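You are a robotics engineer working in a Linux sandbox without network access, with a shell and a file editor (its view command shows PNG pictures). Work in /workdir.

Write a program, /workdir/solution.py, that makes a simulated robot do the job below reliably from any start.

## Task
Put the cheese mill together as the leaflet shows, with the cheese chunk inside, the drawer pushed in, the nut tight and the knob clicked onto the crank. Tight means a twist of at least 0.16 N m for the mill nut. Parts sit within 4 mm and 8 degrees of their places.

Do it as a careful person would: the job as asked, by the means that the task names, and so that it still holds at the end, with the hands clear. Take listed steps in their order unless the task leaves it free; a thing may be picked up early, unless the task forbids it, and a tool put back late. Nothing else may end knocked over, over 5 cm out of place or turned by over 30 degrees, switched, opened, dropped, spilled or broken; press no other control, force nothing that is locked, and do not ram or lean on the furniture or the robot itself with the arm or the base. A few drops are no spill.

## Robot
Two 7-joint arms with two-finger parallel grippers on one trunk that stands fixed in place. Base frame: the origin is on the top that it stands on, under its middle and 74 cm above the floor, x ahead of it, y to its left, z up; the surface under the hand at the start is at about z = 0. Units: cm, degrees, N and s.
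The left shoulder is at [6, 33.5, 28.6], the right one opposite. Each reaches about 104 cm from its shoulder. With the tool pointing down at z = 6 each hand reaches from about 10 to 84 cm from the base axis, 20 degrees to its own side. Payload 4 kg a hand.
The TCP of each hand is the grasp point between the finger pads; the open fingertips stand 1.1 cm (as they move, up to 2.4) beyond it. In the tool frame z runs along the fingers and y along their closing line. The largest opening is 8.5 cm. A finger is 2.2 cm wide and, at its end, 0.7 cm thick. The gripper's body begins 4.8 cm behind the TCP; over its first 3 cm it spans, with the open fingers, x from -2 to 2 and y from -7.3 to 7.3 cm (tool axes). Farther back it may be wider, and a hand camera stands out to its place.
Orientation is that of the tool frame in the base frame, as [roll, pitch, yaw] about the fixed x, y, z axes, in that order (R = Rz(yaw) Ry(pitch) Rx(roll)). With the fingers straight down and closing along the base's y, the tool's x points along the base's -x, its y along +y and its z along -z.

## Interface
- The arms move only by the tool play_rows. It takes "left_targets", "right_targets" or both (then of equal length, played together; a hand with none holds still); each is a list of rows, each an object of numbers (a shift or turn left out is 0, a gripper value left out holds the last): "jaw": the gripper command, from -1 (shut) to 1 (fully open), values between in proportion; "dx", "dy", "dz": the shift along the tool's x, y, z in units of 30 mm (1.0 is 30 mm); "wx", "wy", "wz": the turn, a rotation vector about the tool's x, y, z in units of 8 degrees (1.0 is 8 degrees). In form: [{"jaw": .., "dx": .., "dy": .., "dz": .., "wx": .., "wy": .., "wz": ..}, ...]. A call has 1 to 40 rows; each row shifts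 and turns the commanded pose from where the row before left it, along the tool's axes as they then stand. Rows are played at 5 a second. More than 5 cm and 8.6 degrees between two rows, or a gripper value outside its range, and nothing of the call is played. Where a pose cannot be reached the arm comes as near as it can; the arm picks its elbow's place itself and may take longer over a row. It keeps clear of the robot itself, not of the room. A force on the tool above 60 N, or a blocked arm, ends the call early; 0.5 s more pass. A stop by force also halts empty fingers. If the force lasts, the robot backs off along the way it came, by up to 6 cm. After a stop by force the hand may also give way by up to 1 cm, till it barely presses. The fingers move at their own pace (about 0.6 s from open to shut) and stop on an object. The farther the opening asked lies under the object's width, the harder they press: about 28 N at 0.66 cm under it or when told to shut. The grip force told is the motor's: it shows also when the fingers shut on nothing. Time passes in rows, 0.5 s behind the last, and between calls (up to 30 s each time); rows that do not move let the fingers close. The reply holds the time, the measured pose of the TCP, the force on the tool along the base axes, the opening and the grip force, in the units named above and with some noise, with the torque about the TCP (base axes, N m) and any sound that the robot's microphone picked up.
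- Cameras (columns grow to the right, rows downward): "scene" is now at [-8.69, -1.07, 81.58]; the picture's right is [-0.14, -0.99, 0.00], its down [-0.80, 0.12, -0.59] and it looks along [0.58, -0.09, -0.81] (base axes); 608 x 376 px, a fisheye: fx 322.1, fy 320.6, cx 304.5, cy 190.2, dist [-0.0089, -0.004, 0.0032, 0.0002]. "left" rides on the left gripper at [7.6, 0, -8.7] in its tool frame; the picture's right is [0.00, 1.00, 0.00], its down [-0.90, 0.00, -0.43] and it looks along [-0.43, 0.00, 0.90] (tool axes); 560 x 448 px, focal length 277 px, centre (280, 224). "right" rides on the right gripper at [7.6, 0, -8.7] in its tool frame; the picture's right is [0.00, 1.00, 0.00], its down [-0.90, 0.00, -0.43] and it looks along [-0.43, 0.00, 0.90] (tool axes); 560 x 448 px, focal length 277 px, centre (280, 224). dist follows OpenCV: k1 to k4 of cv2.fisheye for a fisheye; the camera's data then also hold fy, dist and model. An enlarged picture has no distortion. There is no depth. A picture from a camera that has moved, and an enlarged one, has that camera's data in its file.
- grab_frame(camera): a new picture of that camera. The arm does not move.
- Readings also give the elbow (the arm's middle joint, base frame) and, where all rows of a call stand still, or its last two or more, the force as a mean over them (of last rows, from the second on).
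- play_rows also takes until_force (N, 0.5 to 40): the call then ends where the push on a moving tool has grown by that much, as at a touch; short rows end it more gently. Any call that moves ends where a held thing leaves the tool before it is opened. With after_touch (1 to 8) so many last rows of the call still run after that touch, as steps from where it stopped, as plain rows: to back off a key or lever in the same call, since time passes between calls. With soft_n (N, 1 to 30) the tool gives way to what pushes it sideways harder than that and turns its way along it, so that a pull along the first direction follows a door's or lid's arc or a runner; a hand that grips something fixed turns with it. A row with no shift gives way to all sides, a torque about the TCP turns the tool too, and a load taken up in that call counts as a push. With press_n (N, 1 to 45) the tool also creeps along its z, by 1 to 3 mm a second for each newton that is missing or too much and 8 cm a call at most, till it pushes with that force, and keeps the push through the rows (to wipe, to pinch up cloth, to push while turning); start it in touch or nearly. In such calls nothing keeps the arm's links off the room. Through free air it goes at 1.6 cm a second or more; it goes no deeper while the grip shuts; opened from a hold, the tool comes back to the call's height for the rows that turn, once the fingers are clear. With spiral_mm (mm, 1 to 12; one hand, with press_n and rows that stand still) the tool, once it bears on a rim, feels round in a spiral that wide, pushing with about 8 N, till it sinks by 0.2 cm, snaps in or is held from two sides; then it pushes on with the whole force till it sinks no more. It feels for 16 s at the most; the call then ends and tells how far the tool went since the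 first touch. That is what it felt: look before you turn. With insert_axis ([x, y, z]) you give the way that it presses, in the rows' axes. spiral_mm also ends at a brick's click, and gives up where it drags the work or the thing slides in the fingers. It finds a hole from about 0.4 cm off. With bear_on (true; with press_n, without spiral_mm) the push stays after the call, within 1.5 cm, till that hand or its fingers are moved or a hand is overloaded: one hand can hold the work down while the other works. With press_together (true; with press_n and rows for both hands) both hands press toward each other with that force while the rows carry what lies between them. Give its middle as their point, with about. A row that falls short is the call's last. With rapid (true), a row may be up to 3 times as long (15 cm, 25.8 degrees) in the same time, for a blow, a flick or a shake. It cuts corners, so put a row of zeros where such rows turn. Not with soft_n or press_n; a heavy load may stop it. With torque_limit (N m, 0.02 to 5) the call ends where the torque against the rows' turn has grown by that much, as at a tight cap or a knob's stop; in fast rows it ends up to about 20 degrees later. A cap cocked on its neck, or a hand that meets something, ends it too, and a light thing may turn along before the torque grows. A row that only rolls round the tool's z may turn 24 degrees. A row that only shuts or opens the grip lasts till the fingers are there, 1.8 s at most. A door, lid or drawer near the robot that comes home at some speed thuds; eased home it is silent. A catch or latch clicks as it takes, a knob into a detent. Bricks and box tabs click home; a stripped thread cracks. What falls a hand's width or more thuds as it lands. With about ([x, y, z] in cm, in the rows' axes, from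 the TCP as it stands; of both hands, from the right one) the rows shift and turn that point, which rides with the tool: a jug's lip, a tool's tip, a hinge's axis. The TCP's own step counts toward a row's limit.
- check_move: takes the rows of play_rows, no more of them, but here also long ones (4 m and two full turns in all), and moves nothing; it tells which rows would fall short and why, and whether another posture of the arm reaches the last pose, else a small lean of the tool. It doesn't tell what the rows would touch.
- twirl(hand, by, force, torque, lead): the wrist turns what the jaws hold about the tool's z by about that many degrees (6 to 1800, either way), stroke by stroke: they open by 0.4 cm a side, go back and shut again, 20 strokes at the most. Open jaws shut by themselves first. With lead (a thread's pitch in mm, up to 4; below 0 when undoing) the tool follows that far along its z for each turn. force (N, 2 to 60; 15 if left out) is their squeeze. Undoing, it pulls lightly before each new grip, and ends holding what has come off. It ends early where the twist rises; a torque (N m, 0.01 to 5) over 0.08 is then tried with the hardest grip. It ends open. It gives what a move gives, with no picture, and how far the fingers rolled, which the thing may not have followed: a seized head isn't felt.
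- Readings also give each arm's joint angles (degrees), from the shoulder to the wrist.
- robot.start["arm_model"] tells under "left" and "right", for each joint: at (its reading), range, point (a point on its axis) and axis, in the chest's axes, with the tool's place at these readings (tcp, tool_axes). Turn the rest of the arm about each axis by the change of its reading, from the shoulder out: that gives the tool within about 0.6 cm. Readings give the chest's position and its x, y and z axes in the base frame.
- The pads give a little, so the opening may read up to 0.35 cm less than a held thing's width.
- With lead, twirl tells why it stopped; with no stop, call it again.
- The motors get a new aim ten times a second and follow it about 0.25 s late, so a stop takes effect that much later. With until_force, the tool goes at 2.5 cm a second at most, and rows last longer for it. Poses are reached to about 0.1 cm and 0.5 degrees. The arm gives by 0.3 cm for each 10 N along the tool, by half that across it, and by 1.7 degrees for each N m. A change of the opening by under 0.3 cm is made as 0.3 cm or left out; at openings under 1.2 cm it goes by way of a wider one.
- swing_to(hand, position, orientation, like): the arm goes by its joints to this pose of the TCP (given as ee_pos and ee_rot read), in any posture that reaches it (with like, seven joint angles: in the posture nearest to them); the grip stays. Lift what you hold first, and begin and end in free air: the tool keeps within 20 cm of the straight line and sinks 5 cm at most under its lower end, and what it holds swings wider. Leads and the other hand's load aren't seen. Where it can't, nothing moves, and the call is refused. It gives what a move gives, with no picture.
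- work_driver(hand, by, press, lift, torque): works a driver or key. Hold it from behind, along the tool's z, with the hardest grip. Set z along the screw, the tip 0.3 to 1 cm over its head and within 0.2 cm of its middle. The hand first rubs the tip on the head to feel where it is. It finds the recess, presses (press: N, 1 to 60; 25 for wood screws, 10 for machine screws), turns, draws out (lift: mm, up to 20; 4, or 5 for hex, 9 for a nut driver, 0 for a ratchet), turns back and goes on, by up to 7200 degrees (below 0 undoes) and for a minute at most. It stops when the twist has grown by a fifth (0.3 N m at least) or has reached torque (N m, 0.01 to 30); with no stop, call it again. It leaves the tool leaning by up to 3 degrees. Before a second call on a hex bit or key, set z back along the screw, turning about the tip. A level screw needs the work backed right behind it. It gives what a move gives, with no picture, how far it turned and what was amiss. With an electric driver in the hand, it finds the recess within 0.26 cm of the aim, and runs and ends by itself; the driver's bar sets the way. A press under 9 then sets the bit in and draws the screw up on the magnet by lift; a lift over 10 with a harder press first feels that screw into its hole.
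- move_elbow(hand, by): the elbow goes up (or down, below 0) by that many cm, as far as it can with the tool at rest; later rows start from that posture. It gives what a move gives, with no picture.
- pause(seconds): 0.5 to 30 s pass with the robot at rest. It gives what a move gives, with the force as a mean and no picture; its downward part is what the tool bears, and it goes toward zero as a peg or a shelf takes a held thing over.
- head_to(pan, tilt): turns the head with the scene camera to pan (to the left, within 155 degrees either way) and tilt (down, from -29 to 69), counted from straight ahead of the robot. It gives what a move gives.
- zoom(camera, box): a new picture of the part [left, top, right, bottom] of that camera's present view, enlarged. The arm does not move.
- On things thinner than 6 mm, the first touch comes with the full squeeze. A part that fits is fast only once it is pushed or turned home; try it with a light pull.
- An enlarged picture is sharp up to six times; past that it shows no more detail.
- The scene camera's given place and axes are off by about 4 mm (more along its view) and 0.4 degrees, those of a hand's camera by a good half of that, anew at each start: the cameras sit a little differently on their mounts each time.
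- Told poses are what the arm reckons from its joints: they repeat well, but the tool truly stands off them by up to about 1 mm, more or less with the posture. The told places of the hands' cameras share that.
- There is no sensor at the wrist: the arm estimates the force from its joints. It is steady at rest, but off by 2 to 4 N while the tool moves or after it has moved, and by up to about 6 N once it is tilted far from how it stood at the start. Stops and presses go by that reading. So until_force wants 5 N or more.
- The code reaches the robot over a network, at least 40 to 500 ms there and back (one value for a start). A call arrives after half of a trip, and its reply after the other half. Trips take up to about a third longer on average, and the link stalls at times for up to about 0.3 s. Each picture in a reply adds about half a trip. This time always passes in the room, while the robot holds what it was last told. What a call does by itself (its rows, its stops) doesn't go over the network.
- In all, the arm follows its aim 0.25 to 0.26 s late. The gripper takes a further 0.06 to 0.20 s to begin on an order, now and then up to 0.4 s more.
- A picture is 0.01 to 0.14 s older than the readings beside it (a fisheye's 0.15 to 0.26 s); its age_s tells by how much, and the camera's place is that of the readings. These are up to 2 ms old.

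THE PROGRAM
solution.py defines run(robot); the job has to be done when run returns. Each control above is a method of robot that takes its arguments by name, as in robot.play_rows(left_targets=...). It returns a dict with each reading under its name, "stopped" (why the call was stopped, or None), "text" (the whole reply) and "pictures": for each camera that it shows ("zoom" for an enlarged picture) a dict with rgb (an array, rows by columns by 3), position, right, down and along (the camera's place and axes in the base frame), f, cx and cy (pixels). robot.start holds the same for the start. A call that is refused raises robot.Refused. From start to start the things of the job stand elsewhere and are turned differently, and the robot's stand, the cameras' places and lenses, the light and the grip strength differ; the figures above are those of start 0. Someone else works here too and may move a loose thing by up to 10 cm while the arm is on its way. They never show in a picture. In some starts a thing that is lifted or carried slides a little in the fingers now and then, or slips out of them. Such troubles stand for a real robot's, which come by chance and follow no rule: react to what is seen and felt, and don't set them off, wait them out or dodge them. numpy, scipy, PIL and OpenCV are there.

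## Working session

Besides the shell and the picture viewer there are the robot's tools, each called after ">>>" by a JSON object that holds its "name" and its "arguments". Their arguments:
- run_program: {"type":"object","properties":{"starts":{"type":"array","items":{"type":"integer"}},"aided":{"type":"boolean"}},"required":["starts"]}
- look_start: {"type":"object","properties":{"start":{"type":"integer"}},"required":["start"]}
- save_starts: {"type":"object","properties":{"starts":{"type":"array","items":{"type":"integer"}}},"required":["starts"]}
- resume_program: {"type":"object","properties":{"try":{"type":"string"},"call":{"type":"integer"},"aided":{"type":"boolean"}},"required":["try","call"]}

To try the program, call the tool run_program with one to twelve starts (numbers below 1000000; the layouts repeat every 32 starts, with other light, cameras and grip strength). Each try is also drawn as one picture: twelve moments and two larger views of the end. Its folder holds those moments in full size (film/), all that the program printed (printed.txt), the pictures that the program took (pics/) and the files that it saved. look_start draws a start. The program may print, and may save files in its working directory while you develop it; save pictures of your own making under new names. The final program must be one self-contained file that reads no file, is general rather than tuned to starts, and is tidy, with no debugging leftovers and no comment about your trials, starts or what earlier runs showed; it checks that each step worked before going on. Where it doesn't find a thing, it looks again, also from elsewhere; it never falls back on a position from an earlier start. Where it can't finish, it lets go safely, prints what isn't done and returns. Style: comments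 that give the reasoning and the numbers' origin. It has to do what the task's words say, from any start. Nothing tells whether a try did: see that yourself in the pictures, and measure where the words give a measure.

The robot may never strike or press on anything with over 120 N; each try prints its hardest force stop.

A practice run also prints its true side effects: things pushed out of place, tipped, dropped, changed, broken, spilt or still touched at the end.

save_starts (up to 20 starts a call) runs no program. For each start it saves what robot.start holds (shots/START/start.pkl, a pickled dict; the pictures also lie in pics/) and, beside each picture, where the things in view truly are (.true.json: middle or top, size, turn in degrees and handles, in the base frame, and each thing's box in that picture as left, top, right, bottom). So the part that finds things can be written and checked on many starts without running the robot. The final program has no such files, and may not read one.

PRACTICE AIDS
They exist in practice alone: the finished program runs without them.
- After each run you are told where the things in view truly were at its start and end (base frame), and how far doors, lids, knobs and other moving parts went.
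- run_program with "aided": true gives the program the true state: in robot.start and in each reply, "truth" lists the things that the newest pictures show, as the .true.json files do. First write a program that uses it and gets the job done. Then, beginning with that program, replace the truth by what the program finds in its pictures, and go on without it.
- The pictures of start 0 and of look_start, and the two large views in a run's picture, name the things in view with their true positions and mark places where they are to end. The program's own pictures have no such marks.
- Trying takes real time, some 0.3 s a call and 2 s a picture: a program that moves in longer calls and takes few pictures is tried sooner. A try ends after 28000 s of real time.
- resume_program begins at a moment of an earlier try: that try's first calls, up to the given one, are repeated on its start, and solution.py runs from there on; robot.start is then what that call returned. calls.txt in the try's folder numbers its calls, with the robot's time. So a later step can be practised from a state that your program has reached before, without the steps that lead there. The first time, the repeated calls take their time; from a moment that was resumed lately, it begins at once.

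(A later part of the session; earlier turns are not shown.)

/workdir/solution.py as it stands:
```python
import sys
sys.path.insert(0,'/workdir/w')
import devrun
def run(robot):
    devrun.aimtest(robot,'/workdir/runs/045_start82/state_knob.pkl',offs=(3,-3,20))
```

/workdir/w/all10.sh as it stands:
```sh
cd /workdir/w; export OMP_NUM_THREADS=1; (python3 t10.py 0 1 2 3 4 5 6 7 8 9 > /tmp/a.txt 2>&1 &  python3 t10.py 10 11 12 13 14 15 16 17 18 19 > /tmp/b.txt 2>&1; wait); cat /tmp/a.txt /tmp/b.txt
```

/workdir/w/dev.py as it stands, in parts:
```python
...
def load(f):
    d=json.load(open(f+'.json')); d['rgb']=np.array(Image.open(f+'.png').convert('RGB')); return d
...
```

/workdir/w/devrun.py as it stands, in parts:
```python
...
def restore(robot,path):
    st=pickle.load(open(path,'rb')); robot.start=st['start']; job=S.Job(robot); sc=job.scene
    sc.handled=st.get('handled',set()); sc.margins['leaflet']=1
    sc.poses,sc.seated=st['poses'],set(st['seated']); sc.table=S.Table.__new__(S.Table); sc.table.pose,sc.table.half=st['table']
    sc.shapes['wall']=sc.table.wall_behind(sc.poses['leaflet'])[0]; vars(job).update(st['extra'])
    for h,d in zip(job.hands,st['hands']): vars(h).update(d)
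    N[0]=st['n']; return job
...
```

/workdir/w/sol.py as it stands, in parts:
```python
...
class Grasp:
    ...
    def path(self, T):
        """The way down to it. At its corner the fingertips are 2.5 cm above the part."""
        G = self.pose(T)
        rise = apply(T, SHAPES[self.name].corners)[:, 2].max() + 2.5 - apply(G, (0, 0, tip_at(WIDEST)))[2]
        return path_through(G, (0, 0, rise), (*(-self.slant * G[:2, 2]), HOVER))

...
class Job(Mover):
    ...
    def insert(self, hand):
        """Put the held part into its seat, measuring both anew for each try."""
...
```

```bash
cd /workdir; cat w/src/h_survey.py
```

```text
# ------------------------------------------------------------------- keeping track of things

# Parts of the head's fisheye picture (608 x 376) that, enlarged, cover the table before it.
HEAD_BOXES = ([70, 60, 370, 360], [240, 60, 540, 360], [190, 30, 420, 260])
SURE = 0.5      # a fit counts when this share of its outline lies on edges: twice as much as by chance


def is_sure(name, fit):
    """Of the glass barrel's outline, a quarter is too faint to show."""
    return fit.support > SURE * (0.75 if name == 'barrel' else 1)


def bears_out(name, fit, T):
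    """A fit that only finds a part where it is believed to be needs less."""
    return is_sure(name, fit) or (fit.support > 0.7 * SURE and gap_between(fit.pose, T)[0] < 0.3)


def turns_of(name, T, roughly):
    """The turns worth trying when a part is fitted again; from afar its two ends may be mixed up."""
    period = period_of(name, T)
    if period == 60 and roughly:
        return range(-24, 25, 8)
    return (0,) if not period else (0, -8, 8, 180, 172, 188) if roughly else (0, -8, 8)


def fit_lying(view, name, T, reach, others, roughly=False):
    """Fit a part that lies within `reach` of T. On its side, a round part rocks by some degrees,
    and the knob may have tipped from its head onto its neck."""
    starts, loose = [T], {}
    if 45 < lean(T) < 160:
        starts += [settled(name, T, R) for R in RESTS[name] if roughly and 10 < abs(lean(R) - lean(T)) < 30]
        loose = dict(height=0.08, tip=4)
    best = likeliest(locate([view], SHAPES[name], U, reach, turns_of(name, U, roughly), others, **loose)
                     for U in starts)
    best.pose = spun_like(name, best.pose, T)
    return best


def knob_end(finder, T, believed):
    """T or its reverse. The drawer's box is the same from both ends, and its knob is too little of
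    the outline to tell them apart. The brass does; where none shows, the end stays as believed."""
    brass, knob = finder.likeness('nut', 0), Shape(SHAPES['drawer'].solids[-1])

    def merit(U):
        mask = finder.view.silhouette(knob, U) > 0
        return brass[mask].sum() / max(mask.sum(), 1) + 0.1 * U[:3, 0] @ believed[:3, 0]

    return max(T, T @ pose(yaw=180), key=merit)


def homes(name, seat):
    """The poses of a part in its seat. Until the nut holds it, the crank may tip over the edge of the lid's boss."""
    sags = (0, 7, 14, 21) if name == 'crank' else (0,)
    return [seat @ pose((2.4, 0, 0), pitch=sag) @ pose((-2.4, 0, 0)) for sag in sags]


def is_home(name, T, seat):
    """Whether a part that is seen at T is in its seat: the task's 4 mm and 8 degrees, and the error
    of a fit. No seat lines the cheese up, so there the error counts against it."""
    gaps = [gap_between(spun_like(name, T, home), home) for home in homes(name, seat)]
    return any(length < 0.5 and angle < (7 if name == 'cheese' else 10) for length, angle in gaps)


def is_apart(point, parts):
    """Whether a point is too far from all these (name, pose) to be one of them."""
    return all(np.linalg.norm((point - middle_of(name, T))[:2]) > 2.5 for name, T in parts)


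def claim(candidates, taken):
    """Give each name its best candidate, the surest first, so that no spot is given twice."""
    chosen = {}
    for _, name, T in candidates:
        if name not in chosen and is_apart(middle_of(name, T), {**taken, **chosen}.items()):
            chosen[name] = T
    return chosen


class Workplace:
    """The two hands and the head, with what they know of the table."""

    def __init__(self, robot):
        self.robot, self.scene = robot, Scene()
        chest = np.eye(4)
        chest[:3] = np.c_[np.transpose(robot.start['chest axes']), robot.start['chest position']]
        self.hands = [Hand(robot, side, chest) for side in ('left', 'right')]
        for hand in self.hands:
            self.scene.poses[f'{hand.side} foot'] = pose((*hand.arm.points[0, :2], 0))
        self.planner = Planner(self.scene, self.hands)

    def travel(self, hand, q):
        """Bring a hand to a posture, with the other one folded away."""
        self.park(self.planner.other(hand))
        if not self.follow_route(hand, q):
            hand.refused.append(hand.arm.pose_at(q))
            raise Barred(f'there is no free way for the {hand.side} arm')

    def park(self, hand):
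        """Fold an arm away; as long as no free way is found, it goes back the way it came."""
        while not self.follow_route(hand, PARKED):
            if not hand.trail:
                raise Barred(f'there is no free way back for the {hand.side} arm')
            hand.swing(hand.trail.pop())
        hand.trail.clear()

    def follow_route(self, hand, q):
        """Swing to a posture; if the robot bars the shortest route, try some less like it."""
        if np.abs(hand.q - q).max() < 3:
            return True
        for skipped in (0, 2, 9):
            routes = self.planner.routes(hand, hand.q, q, hand.balls(), beside=self.planner.other(hand).q)
            route = next(itertools.islice(routes, skipped, None), None)
            if route is None:
                break
            with contextlib.suppress(Barred):
                for posture in route:
                    start = hand.q
                    hand.swing(posture)
                    hand.trail.append(start)
                return True
        return False

    def head_views(self, pan, tilt):
        for hand in self.hands:
            self.park(hand)
        self.robot.head_to(pan=pan, tilt=tilt)
        return [self.head_zoom(box) for box in HEAD_BOXES]

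    def head_zoom(self, box):
        arms = [link for hand in self.hands for link in hand.arm.links(hand.q)]
        fixtures = [(self.scene.shapes[n], self.scene.poses[n]) for n in ('post', 'left foot', 'right foot')]
        return View(self.robot.zoom(camera='scene', box=box)['pictures']['zoom'], blockers=arms + fixtures)

    def find_furniture(self, views):
        """Find the table, the mill, the leaflet and the wall behind it."""
        scene = self.scene
        scene.table = Table(views)
        finders = [Finder(view, scene.table) for view in views]
        for name in ('mill', 'leaflet'):
            shape = scene.shapes[name]
            found = [f for finder in finders for f in finder.find(name, shape, [(pose(), 360)], 3)]
            if name == 'leaflet':
                # It is put up to be read from the mill's side.
                found = [f for f in found if apply(inv(f[1]), scene.poses['mill'][:3, 3])[0] > 0]
            if not found:
                raise Trouble(f'the {name} is not in view')
            T = max(found, key=lambda f: f[0])[1]
            view = max(views, key=lambda v: v.inside(v.project(apply(T, shape.points))).mean() + v.f / 1e4)
            # The mill looks much the same from its four sides.
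            turns, reach = ((0, 90, 180, 270), 1) if name == 'mill' else ((0,), 4)
            fits = [locate([view], shape, T @ pose(yaw=turn), reach, (0, -3, 3)) for turn in turns]
            scene.poses[name] = max(fits, key=lambda f: f.support).pose
        scene.shapes['wall'], scene.poses['wall'] = scene.table.wall_behind(scene.poses['leaflet'])

    def candidates(self, views, names, least):
        """(score, name, pose) for what looks at `least` so much like the named parts, the best first."""
        scene, found = self.scene, []
        finders = [Finder(view, scene.table, scene.things(but=('head', 'wall', *names))) for view in views]
        for name, finder in itertools.product(names, finders):
            # The parts are laid out upright, but for the knob, which lies on its side; only a fall changes that.
            rests = (rests_like(name, scene.poses[name])[:1] if name in scene.poses else
                     RESTS[name] if name in scene.handled else [RESTS[name][name == 'knob']])
            found += [(score, name, T) for score, T in
                      finder.find(name, SHAPES[name], [(R, period_of(name, R)) for R in rests]) if score > least]
        return sorted(found, key=lambda c: -c[0])

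    def spot(self, views, names):
        """Note where the named parts are, as far as the views show them."""
        if names:
            taken = {name: self.scene.poses[name] for name in self.scene.loose() if name not in names}
            self.scene.poses.update(claim(self.candidates(views, names, 0.35), taken))

    def refit(self, view, name, reach, roughly):
        """Fit a part in a new picture, within `reach` of where it is believed to be."""
        T, others = self.scene.poses[name], self.scene.things(but=(name, 'head'))
        fit = fit_lying(view, name, T, reach, others, roughly)
        if name == 'drawer' and roughly:
            U = knob_end(Finder(view, self.scene.table, others), fit.pose, T)
            fit = fit if U is fit.pose else fit_lying(view, name, U, 0.3, others)
        return fit

    def watch(self, hand):
        """Check the loose parts that the hand's camera shows well; any of them may have been moved."""
        view, doubtful = hand.look(), self.missing()
        for name in self.scene.loose():
            shape, T = SHAPES[name], self.scene.poses[name]
            others = self.scene.things(but=(name, 'head'))
            shown = len(seen_edges(view, shape, T, others)) / len(shape.edges(T, view.eye))
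            if shown > 0.6 and np.linalg.norm(T[:3, 3] - view.eye) < 45:
                fit = self.refit(view, name, 2, roughly=True)
                if bears_out(name, fit, T):
                    self.scene.poses[name] = fit.pose
                else:
                    doubtful.append(name)
        self.spot([view], doubtful)

    def face(self, point, distance, tilts, headings=range(0, 360, 30), unlike=()):
        """Bring the camera of whichever hand gets there best to face a point, from 22 degrees or
        more off the views that it is to be `unlike`; gives that hand or None."""
        paths, costs = [], []
        for (rank, tilt), heading in itertools.product(enumerate(tilts), headings):
            T = tool((0, 0, 0), heading, tilt)
            if all((T @ CAMERA)[:3, 2] @ unit(point - view.eye) < np.cos(np.radians(22)) for view in unlike):
                paths.append(moved(T, point - apply(T @ CAMERA, (0, 0, distance)))[None])
                costs.append(rank / 2)
        for _ in range(3):
            choice = self.planner.reach(paths, WIDEST, self.hands, costs)
            if choice is None:
                break
            hand, _, posture = choice
            hand.jaw(WIDEST)
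            with contextlib.suppress(Barred):
                self.travel(hand, posture)
                return hand
        return None

    def sights(self, point, radius, hand=None):
        """Up to three close pictures of a point, each from a new side; with a hand, the first from where that is."""
        views = []
        for _ in range(3):
            hand = (hand or self.face(point, 27, (0, 20, 35, 50), unlike=views)
                    or self.face(point, 40, (20, 45, 65, 80), unlike=views))
            if hand is None:
                return
            views.append(hand.look(point, radius))
            yield views[-1]
            hand = None

    def identify(self, name, point):
        """Look closely at a point from two sides, to tell whether the part is there and how it lies."""
        scene = self.scene
        views = list(itertools.islice(self.sights(point, SHAPES[name].radius + 3), 2))
        fit = views and fit_fallen(views, name, point, scene.table, scene.things(but=['head']))
        if fit and is_sure(name, fit):
            scene.poses[name] = fit.pose
        return name in scene.poses

    def outlooks(self, near):
        """Views of the table: of the place where a part was last, then from the head, then from
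        the hands over all those stretches that the arms' feet or tall things may hide."""
        scene = self.scene
        hand = self.face(near * [1, 1, 0], 40, (25, 45, 65))
        if hand:
            yield [hand.look()]
        yield self.head_views(0, 58)
        grid = itertools.product(*(np.linspace(18 - h, h - 18, int(np.ceil(h / 17))) for h in scene.table.half))
        spots = apply(scene.table.pose, [(x, y, 0) for x, y in grid])
        for spot in sorted(spots, key=lambda p: np.linalg.norm(p - near)):
            hand = self.face(spot, 40, (25, 45, 65))
            if hand:
                yield [hand.look()]

    def search_for(self, name, last=None):
        """Find a part that has fallen, has been moved or has not been seen yet; False if it is nowhere."""
        scene, tried = self.scene, []
        near = scene.poses.pop(name, scene.poses['mill'] if last is None else last)[:3, 3]
        # What slips over the mill may hang on the spindle.
        if name in scene.handled and np.linalg.norm((near - scene.seat(name)[:3, 3])[:2]) < 6:
            T = self.see_at_mill(name)
            if T is not None:
                scene.poses[name] = T
                return True
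        for views in self.outlooks(near):
            self.spot(views, [other for other in self.missing() if other != name])
            # A part that leans on something fits none of its rests well, so weak leads are followed, too.
            for _, _, T in self.candidates(views, [name], 0.2)[:4]:
                point = middle_of(name, T)
                if is_apart(point, tried + [(other, scene.poses[other]) for other in scene.loose()]):
                    tried.append((name, T))
                    if self.identify(name, point):
                        return True
        return False

    def measure_leaflet(self):
        """Parts may lie close under the leaflet, so a hand's camera measures it more finely."""
        scene, T = self.scene, self.scene.poses['leaflet']
        hand = self.face(apply(T, (-4, 0, 8)), 42, (60, 45, 75), bearing(-T[:, 0]) + np.arange(-45, 46, 15))
        if hand:
            fit = locate([hand.look()], LEAFLET, T, 3, (0, -3, 3), scene.things(but=('leaflet', 'head')), level=3)
            if fit.support > SURE:
                scene.poses['leaflet'], scene.margins['leaflet'] = fit.pose, 1

    def missing(self):
        return [name for name in ORDER if name not in self.scene.poses]

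    def survey(self):
        """Find and measure all that is on the table; after a trouble, again with the head turned a little."""
        # Nothing on the table is over 27 cm high. The hands start near that and rise as far as they can.
        for hand in self.hands:
            hand.line(raised(hand.pose, max(40 - hand.pose[2, 3], 0)))
        for pan, tilt in ((0, 58), (8, 55), (-8, 61)):
            try:
                views = self.head_views(pan, tilt)
                self.find_furniture(views)
                self.spot(views, ORDER)
                for hand in self.hands:
                    self.calibrate(hand)
                self.measure_leaflet()
                return
            except Trouble as trouble:
                print(f'Looking again: {trouble}.')
                self.hands.reverse()        # one arm may have to go first to let the other by
        raise Trouble('the table could not be surveyed')

    def calibrate(self, hand):
        """Measure the mill, and the error of the hand's camera, from three sides. A hand that
        cannot get there goes by its camera's told place."""
        above = self.scene.poses['mill'][:3, 3] + [0, 0, SPINDLE_TOP + 7]
        paths = [np.array([tool(above, heading + roll) for roll in (-90, -45, 0, 45, 90, 45, 0)])
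                 for heading in range(0, 360, 30)]
        choice = self.planner.reach(paths, WIDEST, [hand])
        if choice is None:
            return
        _, path, q = choice
        hand.jaw(WIDEST)
        self.travel(hand, q)
        hand.mount, tools, fits = np.eye(4), [], []
        for T in path[:5:2]:
            hand.go(T)
            mill, others = self.scene.poses['mill'], self.scene.things(but=('mill', 'head'))
            view = hand.look(apply(mill, (1, 0, 5)), 11)
            fit = locate([view], MILL, mill, 1.5, (0, -2, 2), others, height=0.3, tip=0.5)
            if fit.support < SURE:
                raise Trouble('the mill is not where the head saw it')
            tools.append(hand.pose)
            fits.append(fit)
        hand.mount, self.scene.poses['mill'] = mount_error(tools, fits)

    def inspect(self, hand, name, reach, roughly=False):
        """Refit a part in an enlarged picture."""
        view = hand.look(middle_of(name, self.scene.poses[name]), SHAPES[name].radius + reach + 0.3)
        return self.refit(view, name, reach, roughly)

    def see_at_mill(self, name, hand=None):
        """Look for a part in and round its seat, from more sides as long as there is doubt; gives
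        its pose or None. One picture does not tell a part's height, so it is only enough
        when it is taken by the hand that has just felt the part into its seat."""
        shape, seat, views, fit = SHAPES[name], self.scene.seat(name), [], None
        others = self.scene.things(but=(name, 'head'))
        # An empty seat has edges much like those of its part, so sight alone has to be surer.
        sure = SURE if hand else SURE + 0.2
        for view in self.sights(middle_of(name, seat), shape.radius + (1.2 if hand else 3), hand):
            views.append(view)
            starts = homes(name, seat)
            if len(views) > 1:
                turns = range(0, PERIOD.get(name, 1), 10)
                for rise in (0, 0.8, 1.6):
                    starts += search(view, shape, raised(seat, rise), 2, turns, others)
            fits = [refine(views, shape, U, looseness(U, level=0.3, height=0.3, tip=3), 0.3, others) for U in starts]
            fit = likeliest(fits)
            if fit.support > sure and (is_home(name, fit.pose, seat) if hand else len(views) > 1):
                break
        return fit.pose if fit and fit.support > sure else None

    def see_crank(self):
        """Under the nut the crank can only turn: the angle from its place in the leaflet, or None."""
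        shape, seat, others = SHAPES['crank'], self.scene.seat('crank'), self.scene.things(but=('crank', 'head'))
        for view in self.sights(seat[:3, 3], PIN_AT + 2):
            starts = search(view, shape, seat, 0.3, range(-180, 180, 3), others, frame=seat)
            fit = likeliest(refine([view], shape, U, looseness(U, level=0.15, height=0.1, tip=1), 0.3, others)
                            for U in starts)
            if fit.support > SURE + 0.1 and fit.seen > 0.6:
                return bearing((inv(seat) @ fit.pose)[:, 0])
        return None
```

```bash
cd /workdir; cut -c1-200 runs/046_start82/log.txt | grep -vE '^\s+fit' | head -28; grep -E '^#38[0-3] ' runs/045_start82/log.txt | cut -c1-200; grep -n 'swing_to' runs/045_start82/log.txt | sed -n '1,200p' | grep -E '#3[3-9][0-9]' | cut -c1-200
```

```text
> aim_crank
#384 t875 l jaw1.00  [60.06 -2.94 24.59] [179.5 -0.7 -42.4] F[-0 1 -0] o8.53 
#385 t888 l swing_to  [58.02 0.54 30.66] [180.0 0.0 119.9] F[-0 -0 0] o8.47 q[19 52 -50 37 -142 -101 14] 
#386 t895 l swing_to  [84.98 4.58 51.75] [-111.1 2.7 -88.4] F[-1 -1 3] o8.47 q[51 46 57 48 -14 34 68] 
#387 swing_to REFUSED it found no way there; nothing moved
#388 t897 l jaw1.00  [84.98 4.58 51.74] [-111.1 2.7 -88.4] F[-1 -1 3] o8.47 
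#389 t901 l swing_to  [56.04 -2.95 30.66] [-179.9 0.0 179.9] F[-1 0 1] o8.47 q[33 47 -9 36 6 97 142] 
#390 t903 l swing_to  [59.36 4.54 38.42] [-178.2 16.3 -176.6] F[0 1 1] o8.47 q[24 32 -17 53 18 83 139] 
#391 t905 l swing_to  [44.08 2.99 16.98] [174.9 -14.5 -158.0] F[-1 2 0] o8.53 q[28 40 -9 77 -4 76 125] 
#392 t906 l jaw1.00  [44.10 3.03 17.02] [174.9 -14.5 -158.1] F[-1 1 -0] o8.47 
#393 t918 l swing_to  [59.07 -4.17 30.95] [179.8 -20.0 59.8] F[-1 -0 1] o8.47 q[45 64 33 2 -10 118 -93] 
#394 t922 l swing_to  [66.66 2.00 39.98] [179.5 -22.8 2.0] F[1 1 3] o8.47 q[39 41 21 35 -3 85 -28] 
#395 t926 l swing_to  [59.11 -4.25 30.99] [179.6 -19.8 60.0] F[-0 2 1] o8.47 q[45 63 28 3 -6 117 -94] 
#396 swing_to REFUSED it found no way there; nothing moved
#397 t928 l jaw1.00  [59.11 -4.23 31.02] [179.6 -19.8 60.0] F[-0 2 1] o8.47 
#398 t932 l swing_to  [59.68 -2.98 44.01] [180.0 -20.2 0.1] F[0 0 1] o8.47 q[46 40 25 27 -6 97 -31] 
#399 t934 l swing_to  [59.55 4.17 54.99] [178.6 -36.7 4.0] F[2 0 1] o8.53 q[46 24 14 43 15 84 -36] 
#400 t936 l swing_to  [51.39 5.10 25.55] [175.1 -3.8 21.4] F[1 1 0] o8.47 q[41 28 16 79 -9 67 -46] 
#401 t937 l jaw1.00  [51.40 5.07 25.58] [175.1 -3.8 21.3] F[0 1 0] o8.47 
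#402 swing_to REFUSED it found no way there; nothing moved
#403 swing_to REFUSED it found no way there; nothing moved
#404 t939 l swing_to  [38.61 -1.14 19.26] [-178.9 25.6 19.4] F[1 3 0] o8.47 q[41 39 14 78 -27 83 -40] 
#405 t940 r jaw1.00  [37.20 -26.33 68.68] [171.9 -54.5 12.8] F[-3 -1 2] o8.53 
#406 swing_to REFUSED it found no way there; nothing moved
#407 t943 l swing_to  [36.74 -5.13 27.98] [-162.6 8.1 17.1] F[-2 1 -0] o8.47 q[58 42 18 54 -10 104 -59] 
#408 t947 l swing_to  [59.04 4.23 30.95] [-179.7 -20.1 -59.7] F[0 2 0] o8.47 q[-8 43 -66 69 36 70 10] 
@@ off None
@@ truth {'cheese': ('[58.00 -3.00 7.70]', 180), 'crank': ('[56.60 -3.20 15.90]', -178), 'nut': ('[60.00 -3.00 16.80]', -26), 'plate': ('[60.00 -3.00 12.70]', 1), 'disc': ('[60.10 -3.00 6.60]', 13), '
#380 t870 l twirl {'by': 900, 'force': 15, 'torque': 0.3, 'lead': 1.25} [60.04 -2.97 18.54] [179.5 -0.7 -42.4] F[0 2 1] o4.23 fingers rolled: 372.0 | strokes: 5 | stopped: the twist at the wrist rose 
#381 t872 l 5r  [60.06 -2.98 21.08] [179.5 -0.7 -42.4] F[-1 0 -0] o4.23 
#382 t873 l 2r  [60.08 -2.95 24.48] [179.5 -0.7 -42.4] F[-0 0 0] o4.23 
427:#342 t641 l swing_to  [56.99 -4.71 21.88] [-179.9 -0.4 29.7] F[-1 3 -0] o2.73 q[36 50 -2 46 2 84 -67] 
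450:#357 t663 l swing_to  [25.67 -15.61 16.59] [-179.8 -0.2 -59.7] F[0 1 0] o4.15 q[68 36 1 83 -0 61 -8] 
463:#368 t678 l swing_to  [57.42 -1.41 21.90] [-179.7 -0.1 -30.2] F[-1 0 -1] o2.84 q[34 47 2 51 -1 82 -3] 
486:#385 t882 l swing_to  [72.11 -16.22 29.52] [139.6 -43.8 6.9] F[0 -0 0] o3.83 q[35 42 4 73 -52 14 21] 
487:#386 t886 l swing_to  [35.34 -1.67 16.34] [-179.8 -60.0 -6.1] F[1 0 2] o3.83 q[87 36 3 131 -87 -56 15] 
```

```bash
cd /workdir; cat w/src/g_hand.py; cat w/src/f_plan.py
```

```text
# ------------------------------------------------------------------------- working one hand

CAMERA = pose((7.6, 0, -8.7), pitch=-25.5) @ pose(yaw=90)   # right, down, along in the tool frame
TOUCH = 7           # N; the force reading is off by up to 4 N while the arm moves


class Hand:
    """One arm's controls, with its latest readings."""

    def __init__(self, robot, side, chest):
        self.robot, self.side = robot, side
        self.arm = Arm(robot.start['arm_model'][side], chest)
        self.mount = np.eye(4)      # the error of the camera's told place, in the tool frame
        self.refused = []           # poses to which the robot found no way
        self.trail = []             # the postures by which it has come since it was folded away
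        self.holds, self.grip, self.in_hand = None, None, None
        self.sound = ''             # the last thing that the microphone picked up
        self.read(robot.start)
        self.aim = self.pose

    def read(self, reply):
        roll, pitch, yaw = reply[f'{self.side}_ee_rot']
        self.pose = pose(reply[f'{self.side}_ee_pos'], yaw, pitch, roll)
        self.q = np.array(reply[f'{self.side}_joint angles'], float)
        self.force = np.array(reply[f'{self.side}_contact_force'], float)
        self.opening = reply[f'{self.side}_opening']
        return reply

    def call(self, control, **arguments):
        reply = self.read(getattr(self.robot, control)(**arguments))
        self.sound = next((line for line in reply['text'].splitlines() if line.startswith('heard')), self.sound)
        if self.holds and (self.opening < self.grip.width - 0.8 or 'left the tool' in (reply['stopped'] or '')):
            name, self.holds = self.holds, None
            raise Lost(f'the {name} slipped out of the fingers')
        return reply

    def play(self, rows, **options):
        """Play any number of rows; gives the last reply."""
        for k in range(0, len(rows), 40):
            reply = self.call('play_rows', **{f'{self.side}_targets': rows[k:k + 40]}, **options)
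            if reply['stopped']:
                break
        return reply

    def press_down(self, rows, force, **options):
        self.play(rows, press_n=force, insert_axis=(-self.pose[2, :3]).tolist(), **options)

    def rows_to(self, target, step):
        """Rows of `step` cm and at most 5 degrees that lead straight to a pose."""
        start = self.pose.copy()
        # The wrist sticks within 0.4 degrees of its aim; correcting that would only shake it.
        if gap_between(start, self.aim)[1] < 1:
            start[:3, :3] = self.aim[:3, :3]
        self.aim = target
        length, angle = gap_between(start, target)
        count = int(np.ceil(max(length / step, angle / 5, 1)))
        turn = twist_between(start, target)[3:] / count
        shift = (target[:3, 3] - start[:3, 3]) / count
        rows = []
        for k in range(count):
            axes = twisted(start, np.r_[0, 0, 0, k * turn])[:3, :3]
            values = np.r_[shift @ axes / 3, np.degrees(turn) / 8]
            rows.append(dict(zip(('dx', 'dy', 'dz', 'wx', 'wy', 'wz'), map(float, values))))
        return rows

    def line(self, target, step=2.0, **options):
        return self.play(self.rows_to(target, step), **options)

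    def go(self, target, step=2.0):
        """Go to a pose through free air."""
        # After a press, the first centimetres of a move only take the load off the arm.
        for _ in range(2):
            reply = self.line(target, step)
            length = gap_between(self.pose, target)[0]
            if reply['stopped'] or length < 0.4:
                break
        if reply['stopped'] or length > 1:
            raise Trouble(f'the {self.side} arm stopped {length:.1f} cm short: {reply["stopped"]}')

    def settle(self, target, point=(0, 0, 0), within=0.04):
        """Bring a point that rides with the tool onto the vertical through its target. The
        joints stick and slip by about 1 mm, so only part of each miss is made up."""
        for _ in range(6):
            miss = apply(target, point) - apply(self.pose, point)
            if np.linalg.norm(miss * [1, 1, 0.4]) < within:
                break
            self.line(moved(target, self.pose[:3, 3] + 0.7 * miss - target[:3, 3]))

    def jaw(self, opening):
        self.play([{'jaw': float(np.clip(2 * opening / WIDEST - 1, -1, 1))}])

    def swing(self, end):
        """Go by the joints to a posture. The robot wants the tool to stay within 20 cm of the
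        straight line and to sink by 5 cm at most, so a longer arc is made in halves."""
        start = self.q
        way = self.arm.forward(np.linspace(start, end, 15))[0][:, :3, 3]
        bulge = np.linalg.norm(way - np.linspace(way[0], way[-1], 15), axis=1).max()
        if bulge > 14 or way[:, 2].min() < min(way[0, 2], way[-1, 2]) - 3:
            self.swing((start + end) / 2)
            self.swing(end)
            return
        T = self.arm.pose_at(end)
        angles = Rotation.from_matrix(T[:3, :3]).as_euler('xyz', degrees=True)
        try:
            reply = self.call('swing_to', hand=self.side, position=T[:3, 3].tolist(),
                              orientation=angles.tolist(), like=end.tolist())
        except self.robot.Refused as refusal:
            raise Barred(f'the {self.side} arm refused a swing: {refusal}') from None
        self.aim = T
        if reply['stopped']:
            self.refused.append(T)
            raise Trouble(f'the {self.side} arm did not end its swing: {reply["stopped"]}')
        if np.abs(self.q - end).max() > 12:
            raise Barred(f'the {self.side} arm took another posture')

    def was_refused(self, T):
        return any(length < 6 and angle < 40 for length, angle in (gap_between(T, U) for U in self.refused))

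    def balls(self):
        balls = hand_balls(self.opening)
        return np.vstack([balls, load_balls(self.holds, self.in_hand)]) if self.holds else balls

    def look(self, point=None, radius=None):
        """A picture from the hand's camera: all of it, or enlarged around a point."""
        if point is None:
            picture = self.robot.grab_frame(camera=self.side)['pictures'][self.side]
        else:
            x, y, depth = apply(inv(self.pose @ CAMERA), point)
            box = window(np.array([280, 224]) + 277 * np.array([x, y]) / depth, 277 * radius / depth, (560, 448))
            picture = self.robot.zoom(camera=self.side, box=box)['pictures']['zoom']
        return View(picture, self.pose @ self.mount @ inv(self.pose), [(finger_shape(self.opening), self.pose)])


def window(centre, radius, size):
    """A zoom box of the picture's proportions that holds a circle; pictures are sharp up to 6 times."""
    size = np.array(size)
    half = size / size.min() * np.clip(radius, size.min() / 12, size.min() / 2)
    centre = np.clip(centre, half, size - half)
    return [int(round(v)) for v in (*(centre - half), *(centre + half))]


def mount_error(tools, fits):
    """The error of a hand camera's told place, and the mill's pose, from fits of the mill in
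    pictures taken at several rolls of the hand: the error turns with the hand, the mill does not."""
    upright = pose((*fits[0].pose[:2, 3], 0), bearing(fits[0].pose[:, 0]))
    # The task gives the camera's error as about 2 mm and 0.2 degrees; the mill stands on z = 0.
    sigma = np.r_[[0.2] * 3, np.radians([0.2] * 3), 10, 10, 0.03, np.radians([0.15, 0.15, 20])]
    roots = [np.linalg.cholesky(fit.info + 1e-6 * np.eye(6)).T for fit in fits]

    def unpack(x):
        return twisted(CAMERA, x[:6]) @ inv(CAMERA), twisted(upright, x[6:])

    def misses(x):
        mount, mill = unpack(x)
        return np.concatenate([x / sigma] + [root @ twist_between(fit.pose, T @ inv(mount) @ inv(T) @ mill)
                                             for T, fit, root in zip(tools, fits, roots)])

    return unpack(least_squares(misses, np.zeros(12), x_scale=sigma).x)


# --------------------------------------------------------------------------------- planning

@dataclass
class Grip:
    """A way to take a part, in the part's own frame."""
    point: tuple        # the point that lies between the pads
    width: float
    lines: list         # directions of the closing lines that hold it
    floor: float        # the fingertips stay above this: its flange, or what stands round its seat
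    tilts: tuple = ()   # least, best and greatest tilt of the hand at the seat
    leans: tuple = (0, 180)     # it is only for a part that leans by so much

    @property
    def opening(self):
        """The opening with which the part is approached and let go: three times its place's error."""
        return min(self.width + 1.3, WIDEST)

    @property
    def on_wall(self):
        return self.width < 0.6


def across(*angles):
    return [pose(yaw=angle + turn)[:3, 0] for angle in angles for turn in (0, 180)]


ANY, ENDS = across(*range(0, 180, 15)), [(0, 0, 1), (0, 0, -1)]
UPRIGHT, FALLEN, OVERTURNED = (0, 20), (20, 180), (120, 180)
# A part's first grip takes it to its seat; the others get it out of a tight spot or set it up
# after a fall. At a tilt of 35 to 45 the camera looks straight down, where errors of height do no
# harm, and the spindle passes in front of the gripper. The nut is screwed along the tool.
GRIPS = {
    'drawer': [Grip((0.2, 0, 1.7), 5.8, across(90), 0, (-35, 35, 60)), Grip((2.9, 0, 2.3), 5.8, across(90), 0),
               Grip((-3.78, 0, 2.7), 0.3, across(0), 0.6, leans=UPRIGHT),
               *(Grip((0.3, y, 2.7), 0.3, across(90), 0.6, leans=UPRIGHT) for y in (-2.75, 2.75)),
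               *(Grip((0, y, z), 7.9, across(0), 0, leans=FALLEN) for z in (2.6, 0.8) for y in (-2.2, 2.2))],
    'disc': [Grip((0, 0, 1.3), 1.6, ANY, 0.15, (35, 45, 60), UPRIGHT),
             Grip((0, 0, 0.1), 7.4, ANY, 0, leans=OVERTURNED)],
    'cheese': [Grip((0, 0, 2.4), 4.1, across(90), 1.1, (-20, 35, 60)), Grip((0, 0, 2.4), 1.84, across(0), 0)],
    'barrel': [Grip((0, 0, 5.2), 7.4, ANY, 3, (20, 35, 60)), Grip((0, 0, 6.4), 7.4, ANY, 0),
               *(Grip((0, 0, z), 7.4, ANY, 0, leans=FALLEN) for z in (3.5, 0.6)),
               Grip((-2.7, 0, 3.5), 7, ENDS, 0, leans=FALLEN)],
    # Lying, the plate rolls as the fingers shut, until two flats of its hexagon face them.
    'plate': [Grip((0, 0, 5.5), 1.5, across(0, 60, 120), 4, (0, 35, 60), UPRIGHT),
              *(Grip((0, 0, z), width, ANY, 0, leans=FALLEN) for z, width in ((3.5, 1.6), (5, 1.6), (0.4, 6.3)))],
    'lid': [Grip((0, 0, 2.2), 4.78, ANY, 1.25, (0, 35, 45), UPRIGHT),
            Grip((0, 0, 0.9), 7.52, ANY, 0, leans=FALLEN)],
    # The crank's hub holds firmly only in line with the flats of its hexagon.
    'crank': [Grip((0, 0, 0.8), 2.85, across(60, 120), 0, (0, 0, 20), UPRIGHT),
              *(Grip((x, 0, 0.3), 1.3, across(90), -0.1) for x in (3, 5.4)),
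              *(Grip((0, y, 0.5), 1.03, ENDS, 0) for y in (-1, 1))],
    'nut': [Grip((0, 0, 1.2), 2.66, ANY, 0, (0, 0, 0)), Grip((0, 0, 1.6), 2.66, ANY, 0, leans=FALLEN)],
    'knob': [Grip((0, 0, 2.2), 2.5, ANY, 0, (0, 0, 0)), Grip((0, 0, 1.55), 3.1, ENDS, 0)],
}
TILTS = (0, 10, 20, 35, 45, 60, -10, -20, -35, -45)
BITE = 0.9          # the gripped point lies this far behind the fingertips
HOVER = 14          # swings begin and end this far above a part on the table
DRAWER_SLIDE = 2.6  # from a centimetre before the slot to where the fingers must let go ...
DRAWER_PUSH = 6.45  # ... which leaves this much to be pushed
# The cost of a degree of each joint with a part in the hand: joints 5 and 6 tip it.
CARRYING = np.array([1, 1, 1, 1, 3, 3, 1]) / 600
CEILING, OVERHANG = 90, np.repeat([4, 17], [5, 10])     # for the hand's and the arm's middle line
# What to keep from each thing: about twice the error of its place. The leaflet and the wall
# are at first only known from the head's camera.
MARGINS = {'mill': 0.15, 'leaflet': 3, 'wall': 2.5, 'post': 0.7, 'head': 3, 'left foot': 2, 'right foot': 2}
LEAST_MARGINS = {'wall': 1.5, 'left foot': 1.2, 'right foot': 1.2}      # a little over that error


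class Scene:
    """Where the things are believed to be."""

    def __init__(self):
        self.shapes = {**SHAPES, 'mill': MILL, 'leaflet': LEAFLET, 'post': POST, 'head': HEAD,
                       'left foot': ARM_FOOT, 'right foot': ARM_FOOT}
        self.poses = {'post': pose(), 'head': pose()}
        self.margins = dict(MARGINS)
        self.seated, self.handled, self.table = set(), set(), None

    def things(self, but=()):
        return [(self.shapes[name], T) for name, T in self.poses.items() if name not in but]

    def seat(self, name):
        """Where a part belongs. The knob goes with the crank, which can turn."""
        return (self.poses['crank'] @ inv(SEATS['crank']) if name == 'knob' else self.poses['mill']) @ SEATS[name]

    def loose(self):
        return [name for name in ORDER if name in self.poses and name not in self.seated]

    def clearance(self, balls, skip=(), target=None):
        """The room that each set of balls has beyond the margins, up to 4; below 0 it collides.
        The `target`, a shape with its pose, is what the fingers close round: it has no margin."""
        points, radii = balls[..., :3].reshape(-1, 3), balls[..., 3].ravel()
        # The fingertips may come down to the table; all that is thicker keeps 7 mm from it.
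        room = np.where(points[:, 2] < radii + 0.7 * (radii > 1), -1.0, 4.0)
        things = [(self.shapes[name], T, 0.05 if name in self.seated else self.margins.get(name, 0.5))
                  for name, T in self.poses.items() if name not in skip]
        for shape, T, margin in things + ([(*target, 0.05)] if target else []):
            reach = shape.radius + radii + margin + 4
            i = np.flatnonzero(((points - apply(T, shape.middle)) ** 2).sum(1) < reach ** 2)
            room[i] = np.minimum(room[i], shape.distance(T, points[i]) - radii[i] - margin)
        return room.reshape(balls.shape[:-1]).min(-1)


@dataclass
class Grasp:
    name: str
    grip: Grip
    line: np.ndarray
    tilt: float
    slant: float        # how far the way out goes back along the hand as it rises

    def pose(self, T):
        """The hand's pose on the part when that lies at T."""
        point, t = apply(T, self.grip.point), np.radians(self.tilt)
        # The lower corner of a tilted pad (2.2 wide) keeps 2.5 mm from the floor.
        floor = T[2, 3] + self.grip.floor if lean(T) < 20 else 0
        point[2] = max(point[2], floor + 0.25 + BITE * np.cos(t) + 1.1 * abs(np.sin(t)))
        G = tool(point, bearing(T[:3, :3] @ self.line) + 90, self.tilt)
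        return G @ pose((0, 0, BITE - tip_at(self.grip.width)))

    def path(self, T):
        """The way down to it. At its corner the fingertips are 2.5 cm above the part."""
        G = self.pose(T)
        rise = apply(T, SHAPES[self.name].corners)[:, 2].max() + 2.5 - apply(G, (0, 0, tip_at(WIDEST)))[2]
        return path_through(G, (0, 0, rise), (*(-self.slant * G[:2, 2]), HOVER))

    def checks(self, T):
        """The options for the clearance of that way. A grip on a wall puts a finger inside the part."""
        return dict(skip=[self.name], target=None if self.grip.on_wall else (SHAPES[self.name], T))


def path_through(T, *offsets):
    """Poses along straight stretches from T by way of the offsets, reversed so as to end at T."""
    corners = np.array([(0, 0, 0), *offsets], float)
    shifts = [a + (b - a) * k / 5 for a, b in zip(corners, corners[1:]) for k in range(5)] + [corners[-1]]
    return np.array([moved(T, shift) for shift in shifts[::-1]])


def peek_shift(name, T):
    """The level shift, away from the camera's side, that shows the seat beside the held part."""
    back = unit(np.cross(T[:3, 1], [0, 0, 1]))
    return back * ({'crank': 3.5, 'cheese': 4.5}.get(name) or SHAPES[name].corners[:, 0].max() + 1.6)


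def entry_rise(name):
    """How far above its seat a part clears the spindle, even if it has slid down by a centimetre."""
    return SPINDLE_TOP + 1.4 - SEATS[name][2, 3]


@dataclass
class Plan:
    hand: object
    grasp: Grasp
    posture: np.ndarray     # above the part
    stands: list            # the poses in which the part may be put on the table; None for its seat


class Planner:
    def __init__(self, scene, hands):
        self.scene, self.hands = scene, hands

    def other(self, hand):
        return next(h for h in self.hands if h is not hand)

    def effort(self, hand, postures):
        """A cost for the way to each posture, for which the other arm has to be folded away."""
        way = np.abs(postures - hand.q)
        return (way @ CARRYING if hand.holds else way.max(1) / 300) + np.abs(self.other(hand).q - PARKED).max() / 300

    def room(self, hand, q, balls=None, beside=PARKED, **options):
        """Clearance of the arm, and of the balls at its tool, in each posture: from the things,
        from its own upper arm and from the other arm, which stands in the posture `beside`."""
        T, spine = hand.arm.spine(q)
        other = self.other(hand).arm.spine(beside[None])[1][0]
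        # The tubes have a radius of 4.6 and the hand of about 8; the rest is a margin.
        tubes = np.concatenate([spine, np.full((*spine.shape[:2], 1), 6)], 2)
        front = tubes[:, 4:8] if balls is None else np.concatenate([tubes[:, 4:8], placed(balls, T)], 1)
        # The elbow has to pass a wall as near as the shoulder stands, so it asks for no room to spare.
        elbow = 4 * (self.scene.clearance(tubes[:, 8:13], **options) + 0.5)
        folded = np.linalg.norm(spine[:, :3, None] - spine[:, None, 10:], axis=3).min((1, 2))
        crossed = np.linalg.norm(spine[:, :, None] - other, axis=3).min((1, 2))
        # Only the space over the table is known to be free, up to where the folded arms stand.
        within = (CEILING - spine[..., 2]).min(1)
        if self.scene.table:
            within = np.minimum(within, (self.scene.table.margin(spine) + OVERHANG).min(1))
        return np.min([self.scene.clearance(front, **options), elbow, folded - 16, crossed - 16, within], 0)

    def stations(self, paths, opening, hands, **options):
        """For each hand, the postures from which rows can follow the paths without touching
        anything: their path numbers, costs and joint angles."""
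        room, found = np.zeros(len(paths)), {hand: [] for hand in hands}
        # There may be thousands of paths; batches keep the arrays small.
        for batch in np.array_split(np.arange(len(paths)), 1 + len(paths) // 150):
            room[batch] = self.scene.clearance(placed(hand_balls(opening), paths[batch]), **options).min(1)
            for hand in hands:
                allowed = np.array([i for i in batch if room[i] > 0 and not hand.was_refused(paths[i, 0])], int)
                index, start = hand.arm.postures(paths[allowed, 0])
                index, q = allowed[index], start
                good, cost, least = np.ones(len(q), bool), np.zeros(len(q)), room[index]
                for k in np.linspace(0, paths.shape[1] - 1, 4).round().astype(int):
                    q, miss = hand.arm.approach(q, paths[index, k], 5 if k else 1)
                    good &= (miss < 0.1) & (hand.arm.slack(q).min(1) > 5)
                    cost = np.maximum(cost, hand.arm.strain(q))
                    least = np.minimum(least, self.room(hand, q, **options))
                good &= least > 0
                found[hand].append((index[good], (cost + 0.4 * (2.5 - least).clip(0))[good], start[good]))
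        return {hand: [np.concatenate(column) for column in zip(*batches)] for hand, batches in found.items()}

    def can_follow(self, hand, path, opening, **options):
        """Whether rows can follow a path from where the hand is."""
        q = [hand.q[None]]
        for T in path:
            q.append(hand.arm.approach(q[-1], T[None], 4)[0])
        q = np.vstack(q[1:])
        return (gap_between(hand.arm.pose_at(q[-1]), path[-1])[0] < 0.1 and hand.arm.slack(q).min() > 2
                and self.room(hand, q, hand_balls(opening), **options).min() > -0.2)

    def routes(self, hand, start, end, balls, **options):
        """Lists of postures between which joint motion keeps 2 cm more than the margins (or what
        the ends keep): the direct way first, then ways by one posture in between."""
        need = min(2.0, self.room(hand, np.array([start, end]), balls, **options).min()) - 0.4

        def clear(a, b):
            q = np.linspace(a, b, 3 + int(np.abs(b - a).max() / 3))
            return self.room(hand, q, balls, **options).min() > need

        if clear(start, end):
            yield [end]
        middle, random = (start + end) / 2, np.random.default_rng(0)
        vias = middle + random.normal(size=(120, 7)) * random.uniform(8, 45, (120, 1))
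        vias = np.vstack([vias, np.linspace(middle, PARKED, 5)[1:]])
        vias = vias[(hand.arm.slack(vias).min(1) > 5) & (self.room(hand, vias, balls, **options) > 2)]
        for via in sorted(vias, key=lambda q: np.abs(q - middle).sum()):
            if not hand.was_refused(hand.arm.pose_at(via)) and clear(start, via) and clear(via, end):
                yield [via, end]

    def reach(self, paths, opening, hands, costs=None, **options):
        """The cheapest (hand, path, posture) that a hand can get to, or None."""
        if not paths:
            return None
        choices = []
        for hand, (index, cost, q) in self.stations(np.array(paths), opening, hands, **options).items():
            cost = cost + self.effort(hand, q) + (0 if costs is None else np.array(costs)[index])
            choices += [(c, hand, paths[i], posture) for c, i, posture in zip(cost, index, q)]
        choices.sort(key=lambda c: c[0])
        return next(((hand, path, q) for _, hand, path, q in choices[:12]
                     if any(self.routes(hand, hand.q, q, hand.balls()))), None)

    def delivery(self, name, T, to_seat):
        """The hand's way to the pose T, in which it lets go of a part."""
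        if not to_seat:
            return path_through(T, (0, 0, HOVER))
        if name == 'drawer':
            out = self.scene.poses['mill'][:3, 0] * DRAWER_SLIDE
            return path_through(T, out, out + [0, 0, HOVER])
        up = np.array([0, 0, entry_rise(name)])
        return path_through(T, up, up + peek_shift(name, T) + [0, 0, 0.6])

    def picks(self, name, grip, T):
        """The grasps of one grip on a part that lies at T, and the hands' stations for them; or None."""
        grasps = [Grasp(name, grip, line, tilt, slant)
                  for line in grip.lines if abs(T[2, :3] @ line) < 0.15 and grip.leans[0] <= lean(T) <= grip.leans[1]
                  for tilt in TILTS if abs(tilt) <= 20 or not grip.on_wall
                  for slant in ((0, 10) if abs(tilt) >= 20 else (0,))]
        if not grasps:
            return None
        paths = np.array([grasp.path(T) for grasp in grasps])
        # The lifted part has to get out along the same way, no closer to anything than it lies.
        load = placed(load_balls(name, np.eye(4)), paths @ inv(paths[:, -1:]) @ T)
        room = self.scene.clearance(load + [0, 0, 0.5, 0], skip=[name])
        free = np.flatnonzero(room.min(1) > np.minimum(room[:, -1], 0) - 0.4)
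        grasps = [grasps[i] for i in free]
        stations = grasps and self.stations(paths[free], grip.opening, self.hands, **grasps[0].checks(T))
        return (grasps, stations) if grasps and any(len(s[0]) for s in stations.values()) else None

    def transfer(self, T, picks, goals, to_seat):
        """The cheapest plan that takes a part from T to one of the goals by one of the picks, or None."""
        grasps, starts = picks
        name, grip = grasps[0].name, grasps[0].grip
        # Over the table the hand may also be rolled, by up to 50 degrees.
        least, best, most, roll = (*grip.tilts, 0.15) if to_seat else (-60, 0, 75, 0.77)
        ends, pairs = {}, []
        for i in np.unique(np.concatenate([index for index, _, _ in starts.values()])):
            held = inv(T) @ grasps[i].pose(T)
            for E in (goal @ held for goal in goals):
                tilt = np.degrees(np.arctan2(E[2, 0], -E[2, 2]))
                if least - 3 < tilt < most + 3 and abs(E[2, 1]) < roll:
                    k = ends.setdefault(tuple(np.round(E[:3].ravel(), 2)), (len(ends), E))[0]
                    pairs.append((i, k, abs(tilt - best) / 40 + 0.3 * (grasps[i].tilt < 0) + grasps[i].slant / 50))
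        if not pairs:
            return None
        table = np.full((len(grasps), len(ends)), np.inf)
        for i, k, cost in pairs:
            table[i, k] = cost
        paths = np.array([self.delivery(name, E, to_seat) for _, E in ends.values()])
        hands, choices = [hand for hand in self.hands if len(starts[hand][0])], []
        for hand, (k, end_cost, end) in self.stations(paths, grip.opening, hands, skip=[name]).items():
            i, cost, start = starts[hand]
            total = (table[np.ix_(i, k)] + (cost + self.effort(hand, start))[:, None] + end_cost
                     + cdist(start * CARRYING, end * CARRYING, 'cityblock'))
            for a, b in zip(*np.unravel_index(np.argsort(total, None)[:4], total.shape)):
                if total[a, b] < np.inf:
                    choices.append((total[a, b], hand, grasps[i[a]], start[a], end[b]))
        for _, hand, grasp, start, end in sorted(choices, key=lambda c: c[0]):
            balls = np.vstack([hand_balls(grip.width), load_balls(name, inv(grasp.pose(T)) @ T)])
            if (any(self.routes(hand, hand.q, start, hand_balls(grip.opening)))
                    and any(self.routes(hand, start, end, balls, skip=[name]))):
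                return Plan(hand, grasp, start, None if to_seat else goals)
        return None
```

```bash
cd /workdir; python3 - <<'E' 2>&1 | tail -5
import sys,pickle
sys.path.insert(0,'w')
import sol
for r in ('045_start82','041_start77'):
    st=pickle.load(open(f'runs/{r}/state_knob.pkl','rb')); print(r,[h['side'] for h in st['hands']],st['n'])
E
sed -i "s/for h,d in zip(job.hands,st\['hands'\]): vars(h).update(d)/for h in job.hands: vars(h).update(next(d for d in st['hands'] if d['side']==h.side))/" w/devrun.py; grep -n "st\['hands'\]" w/devrun.py; tail -5 /tmp/mem.log
```

```text
045_start82 ['right', 'left'] 383
041_start77 ['left', 'right'] 374
94:    for h in job.hands: vars(h).update(next(d for d in st['hands'] if d['side']==h.side))
15 14 12 3 3 3 3 3 1 1 avail 3593
07:03:45
14 12 3 3 3 3 3 1 1 0 avail 3600
07:04:15
14 12 3 3 3 3 3 1 1 0 avail 3600
```

>>> {"name": "resume_program", "arguments": {"try": "045_start82", "call": 383, "aided": true}}

```text
start 82: the program ran to its end; ended at 1127 s after 149 calls; force stops 0; side effects: none; picture: runs/047_start82/film.png
truly, at the start (base frame, cm): mill drawer middle [73.2, 12.0, 1.7], turned -118.0 degrees; grating disc middle [96.1, 3.2, 0.8], turned -15.0 degrees; cheese chunk middle [71.2, -0.3, 1.7], turned 10.0 degrees; mill barrel middle [81.8, -5.1, 3.5], turned -90.0 degrees; press plate middle [60.7, 13.9, 3.3], turned 13.0 degrees; mill lid middle [36.9, 18.8, 1.3], turned -111.0 degrees; mill crank middle [40.8, 7.9, 0.9], turned 147.0 degrees; crank knob middle [37.1, -1.8, 1.3], turned 176.0 degrees; mill nut middle [25.9, -15.9, 0.7], turned -57.0 degrees; leaflet middle [54.7, -26.5, 13.3], turned -176.0 degrees
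truly, at the end (base frame, cm): mill drawer middle [59.9, -1.5, 2.7], turned -180.0 degrees; grating disc middle [60.1, -3.0, 6.6], turned 13.0 degrees; cheese chunk middle [58.0, -3.0, 7.7], turned 180.0 degrees; mill barrel middle [60.0, -3.0, 9.5], turned -60.0 degrees; press plate middle [60.0, -3.0, 12.7], turned 1.0 degrees; mill lid middle [60.1, -3.0, 13.7], turned -156.0 degrees; mill crank middle [56.7, -3.0, 15.9], turned -180.0 degrees; crank knob middle [52.8, -3.0, 16.9], turned -164.0 degrees; mill nut middle [60.0, -3.0, 16.8], turned -26.0 degrees
```

```bash
cd /workdir; grep -E '^(@@ off|!!|>)|REFUSED|No hand' runs/047_start82/log.txt | cut -c1-120 | tr '\n' ';'; cat runs/047_start82/printed.txt
cp w/sol.py /tmp/sol_ctx13.py; awk 'length>120' w/sol.py | wc -l; grep -nEi 'start [0-9]|trial|run 0|debug|log\(' w/sol.py | head; (sh w/all10.sh | grep -cE 'NONE|Error')
```

```text
> aim_crank;@@ off -1.2106970911386834;> aim_crank;@@ off 1.7721947449467346;> aim_crank;@@ off 4.755861183340287;@@ off -1.0146916823697476;> aim_crank;@@ off -4.032852908265244;@@ off -1.0758814659408376;> aim_crank;@@ off -21.20993586535282;@@ off -1.1240733163254006;> aim_crank;@@ off 18.220151598283113;@@ off -0.4104117581711211;> fit knob;> take knob left w2.5 tilt 60 slant 0 seat False;> set_down left ;#479 swing_to REFUSED it found no way there; nothing moved;> back_off left;> aim_crank;@@ off -0.6100030396260581;> take knob left w2.5 tilt 0 slant 0 seat True;> insert left;> press_knob left;> confirm left knob;> see_at_mill knob left;> back_off left;> back_off right;0
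523:# Colours as ranges of log(red / green), log(blue / green) and log(green), each less the
546:    L = np.log(cv2.GaussianBlur(rgb.astype(np.float32), (0, 0), 0.7) + 6)
0
```

```bash
cd /workdir; cp solution.py w/stub_aim.py; cp w/sol.py solution.py; head -40 solution.py; wc solution.py
```

```text
"""Put the cheese mill together in the leaflet's order.

The head camera finds the parts, a planner chooses a hand and a grasp that keep the arm off
everything else, and the hand's camera measures the held part and its seat in the same view,
so that the camera's mounting error cancels. Every step is checked by touch and by sight.

Units: cm, degrees, N. A pose is a 4 x 4 matrix. Sizes were measured on enlarged pictures.
"""
import contextlib
import itertools
from dataclasses import dataclass

import cv2
import numpy as np
from scipy.optimize import least_squares
from scipy.spatial.distance import cdist
from scipy.spatial.transform import Rotation


class Trouble(Exception):
    """A step did not work; the text says what was seen or felt."""


class Lost(Trouble):
    """A part is no longer where the fingers had it."""


class Barred(Trouble):
    """The robot would not make a swing as asked."""


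# ------------------------------------------------------------------------------------ poses

def pose(at=(0, 0, 0), yaw=0.0, pitch=0.0, roll=0.0):
    T = np.eye(4)
    T[:3, :3] = Rotation.from_euler('xyz', [roll, pitch, yaw], degrees=True).as_matrix()
    T[:3, 3] = at
    return T


  2282  14972 117701 solution.py
```

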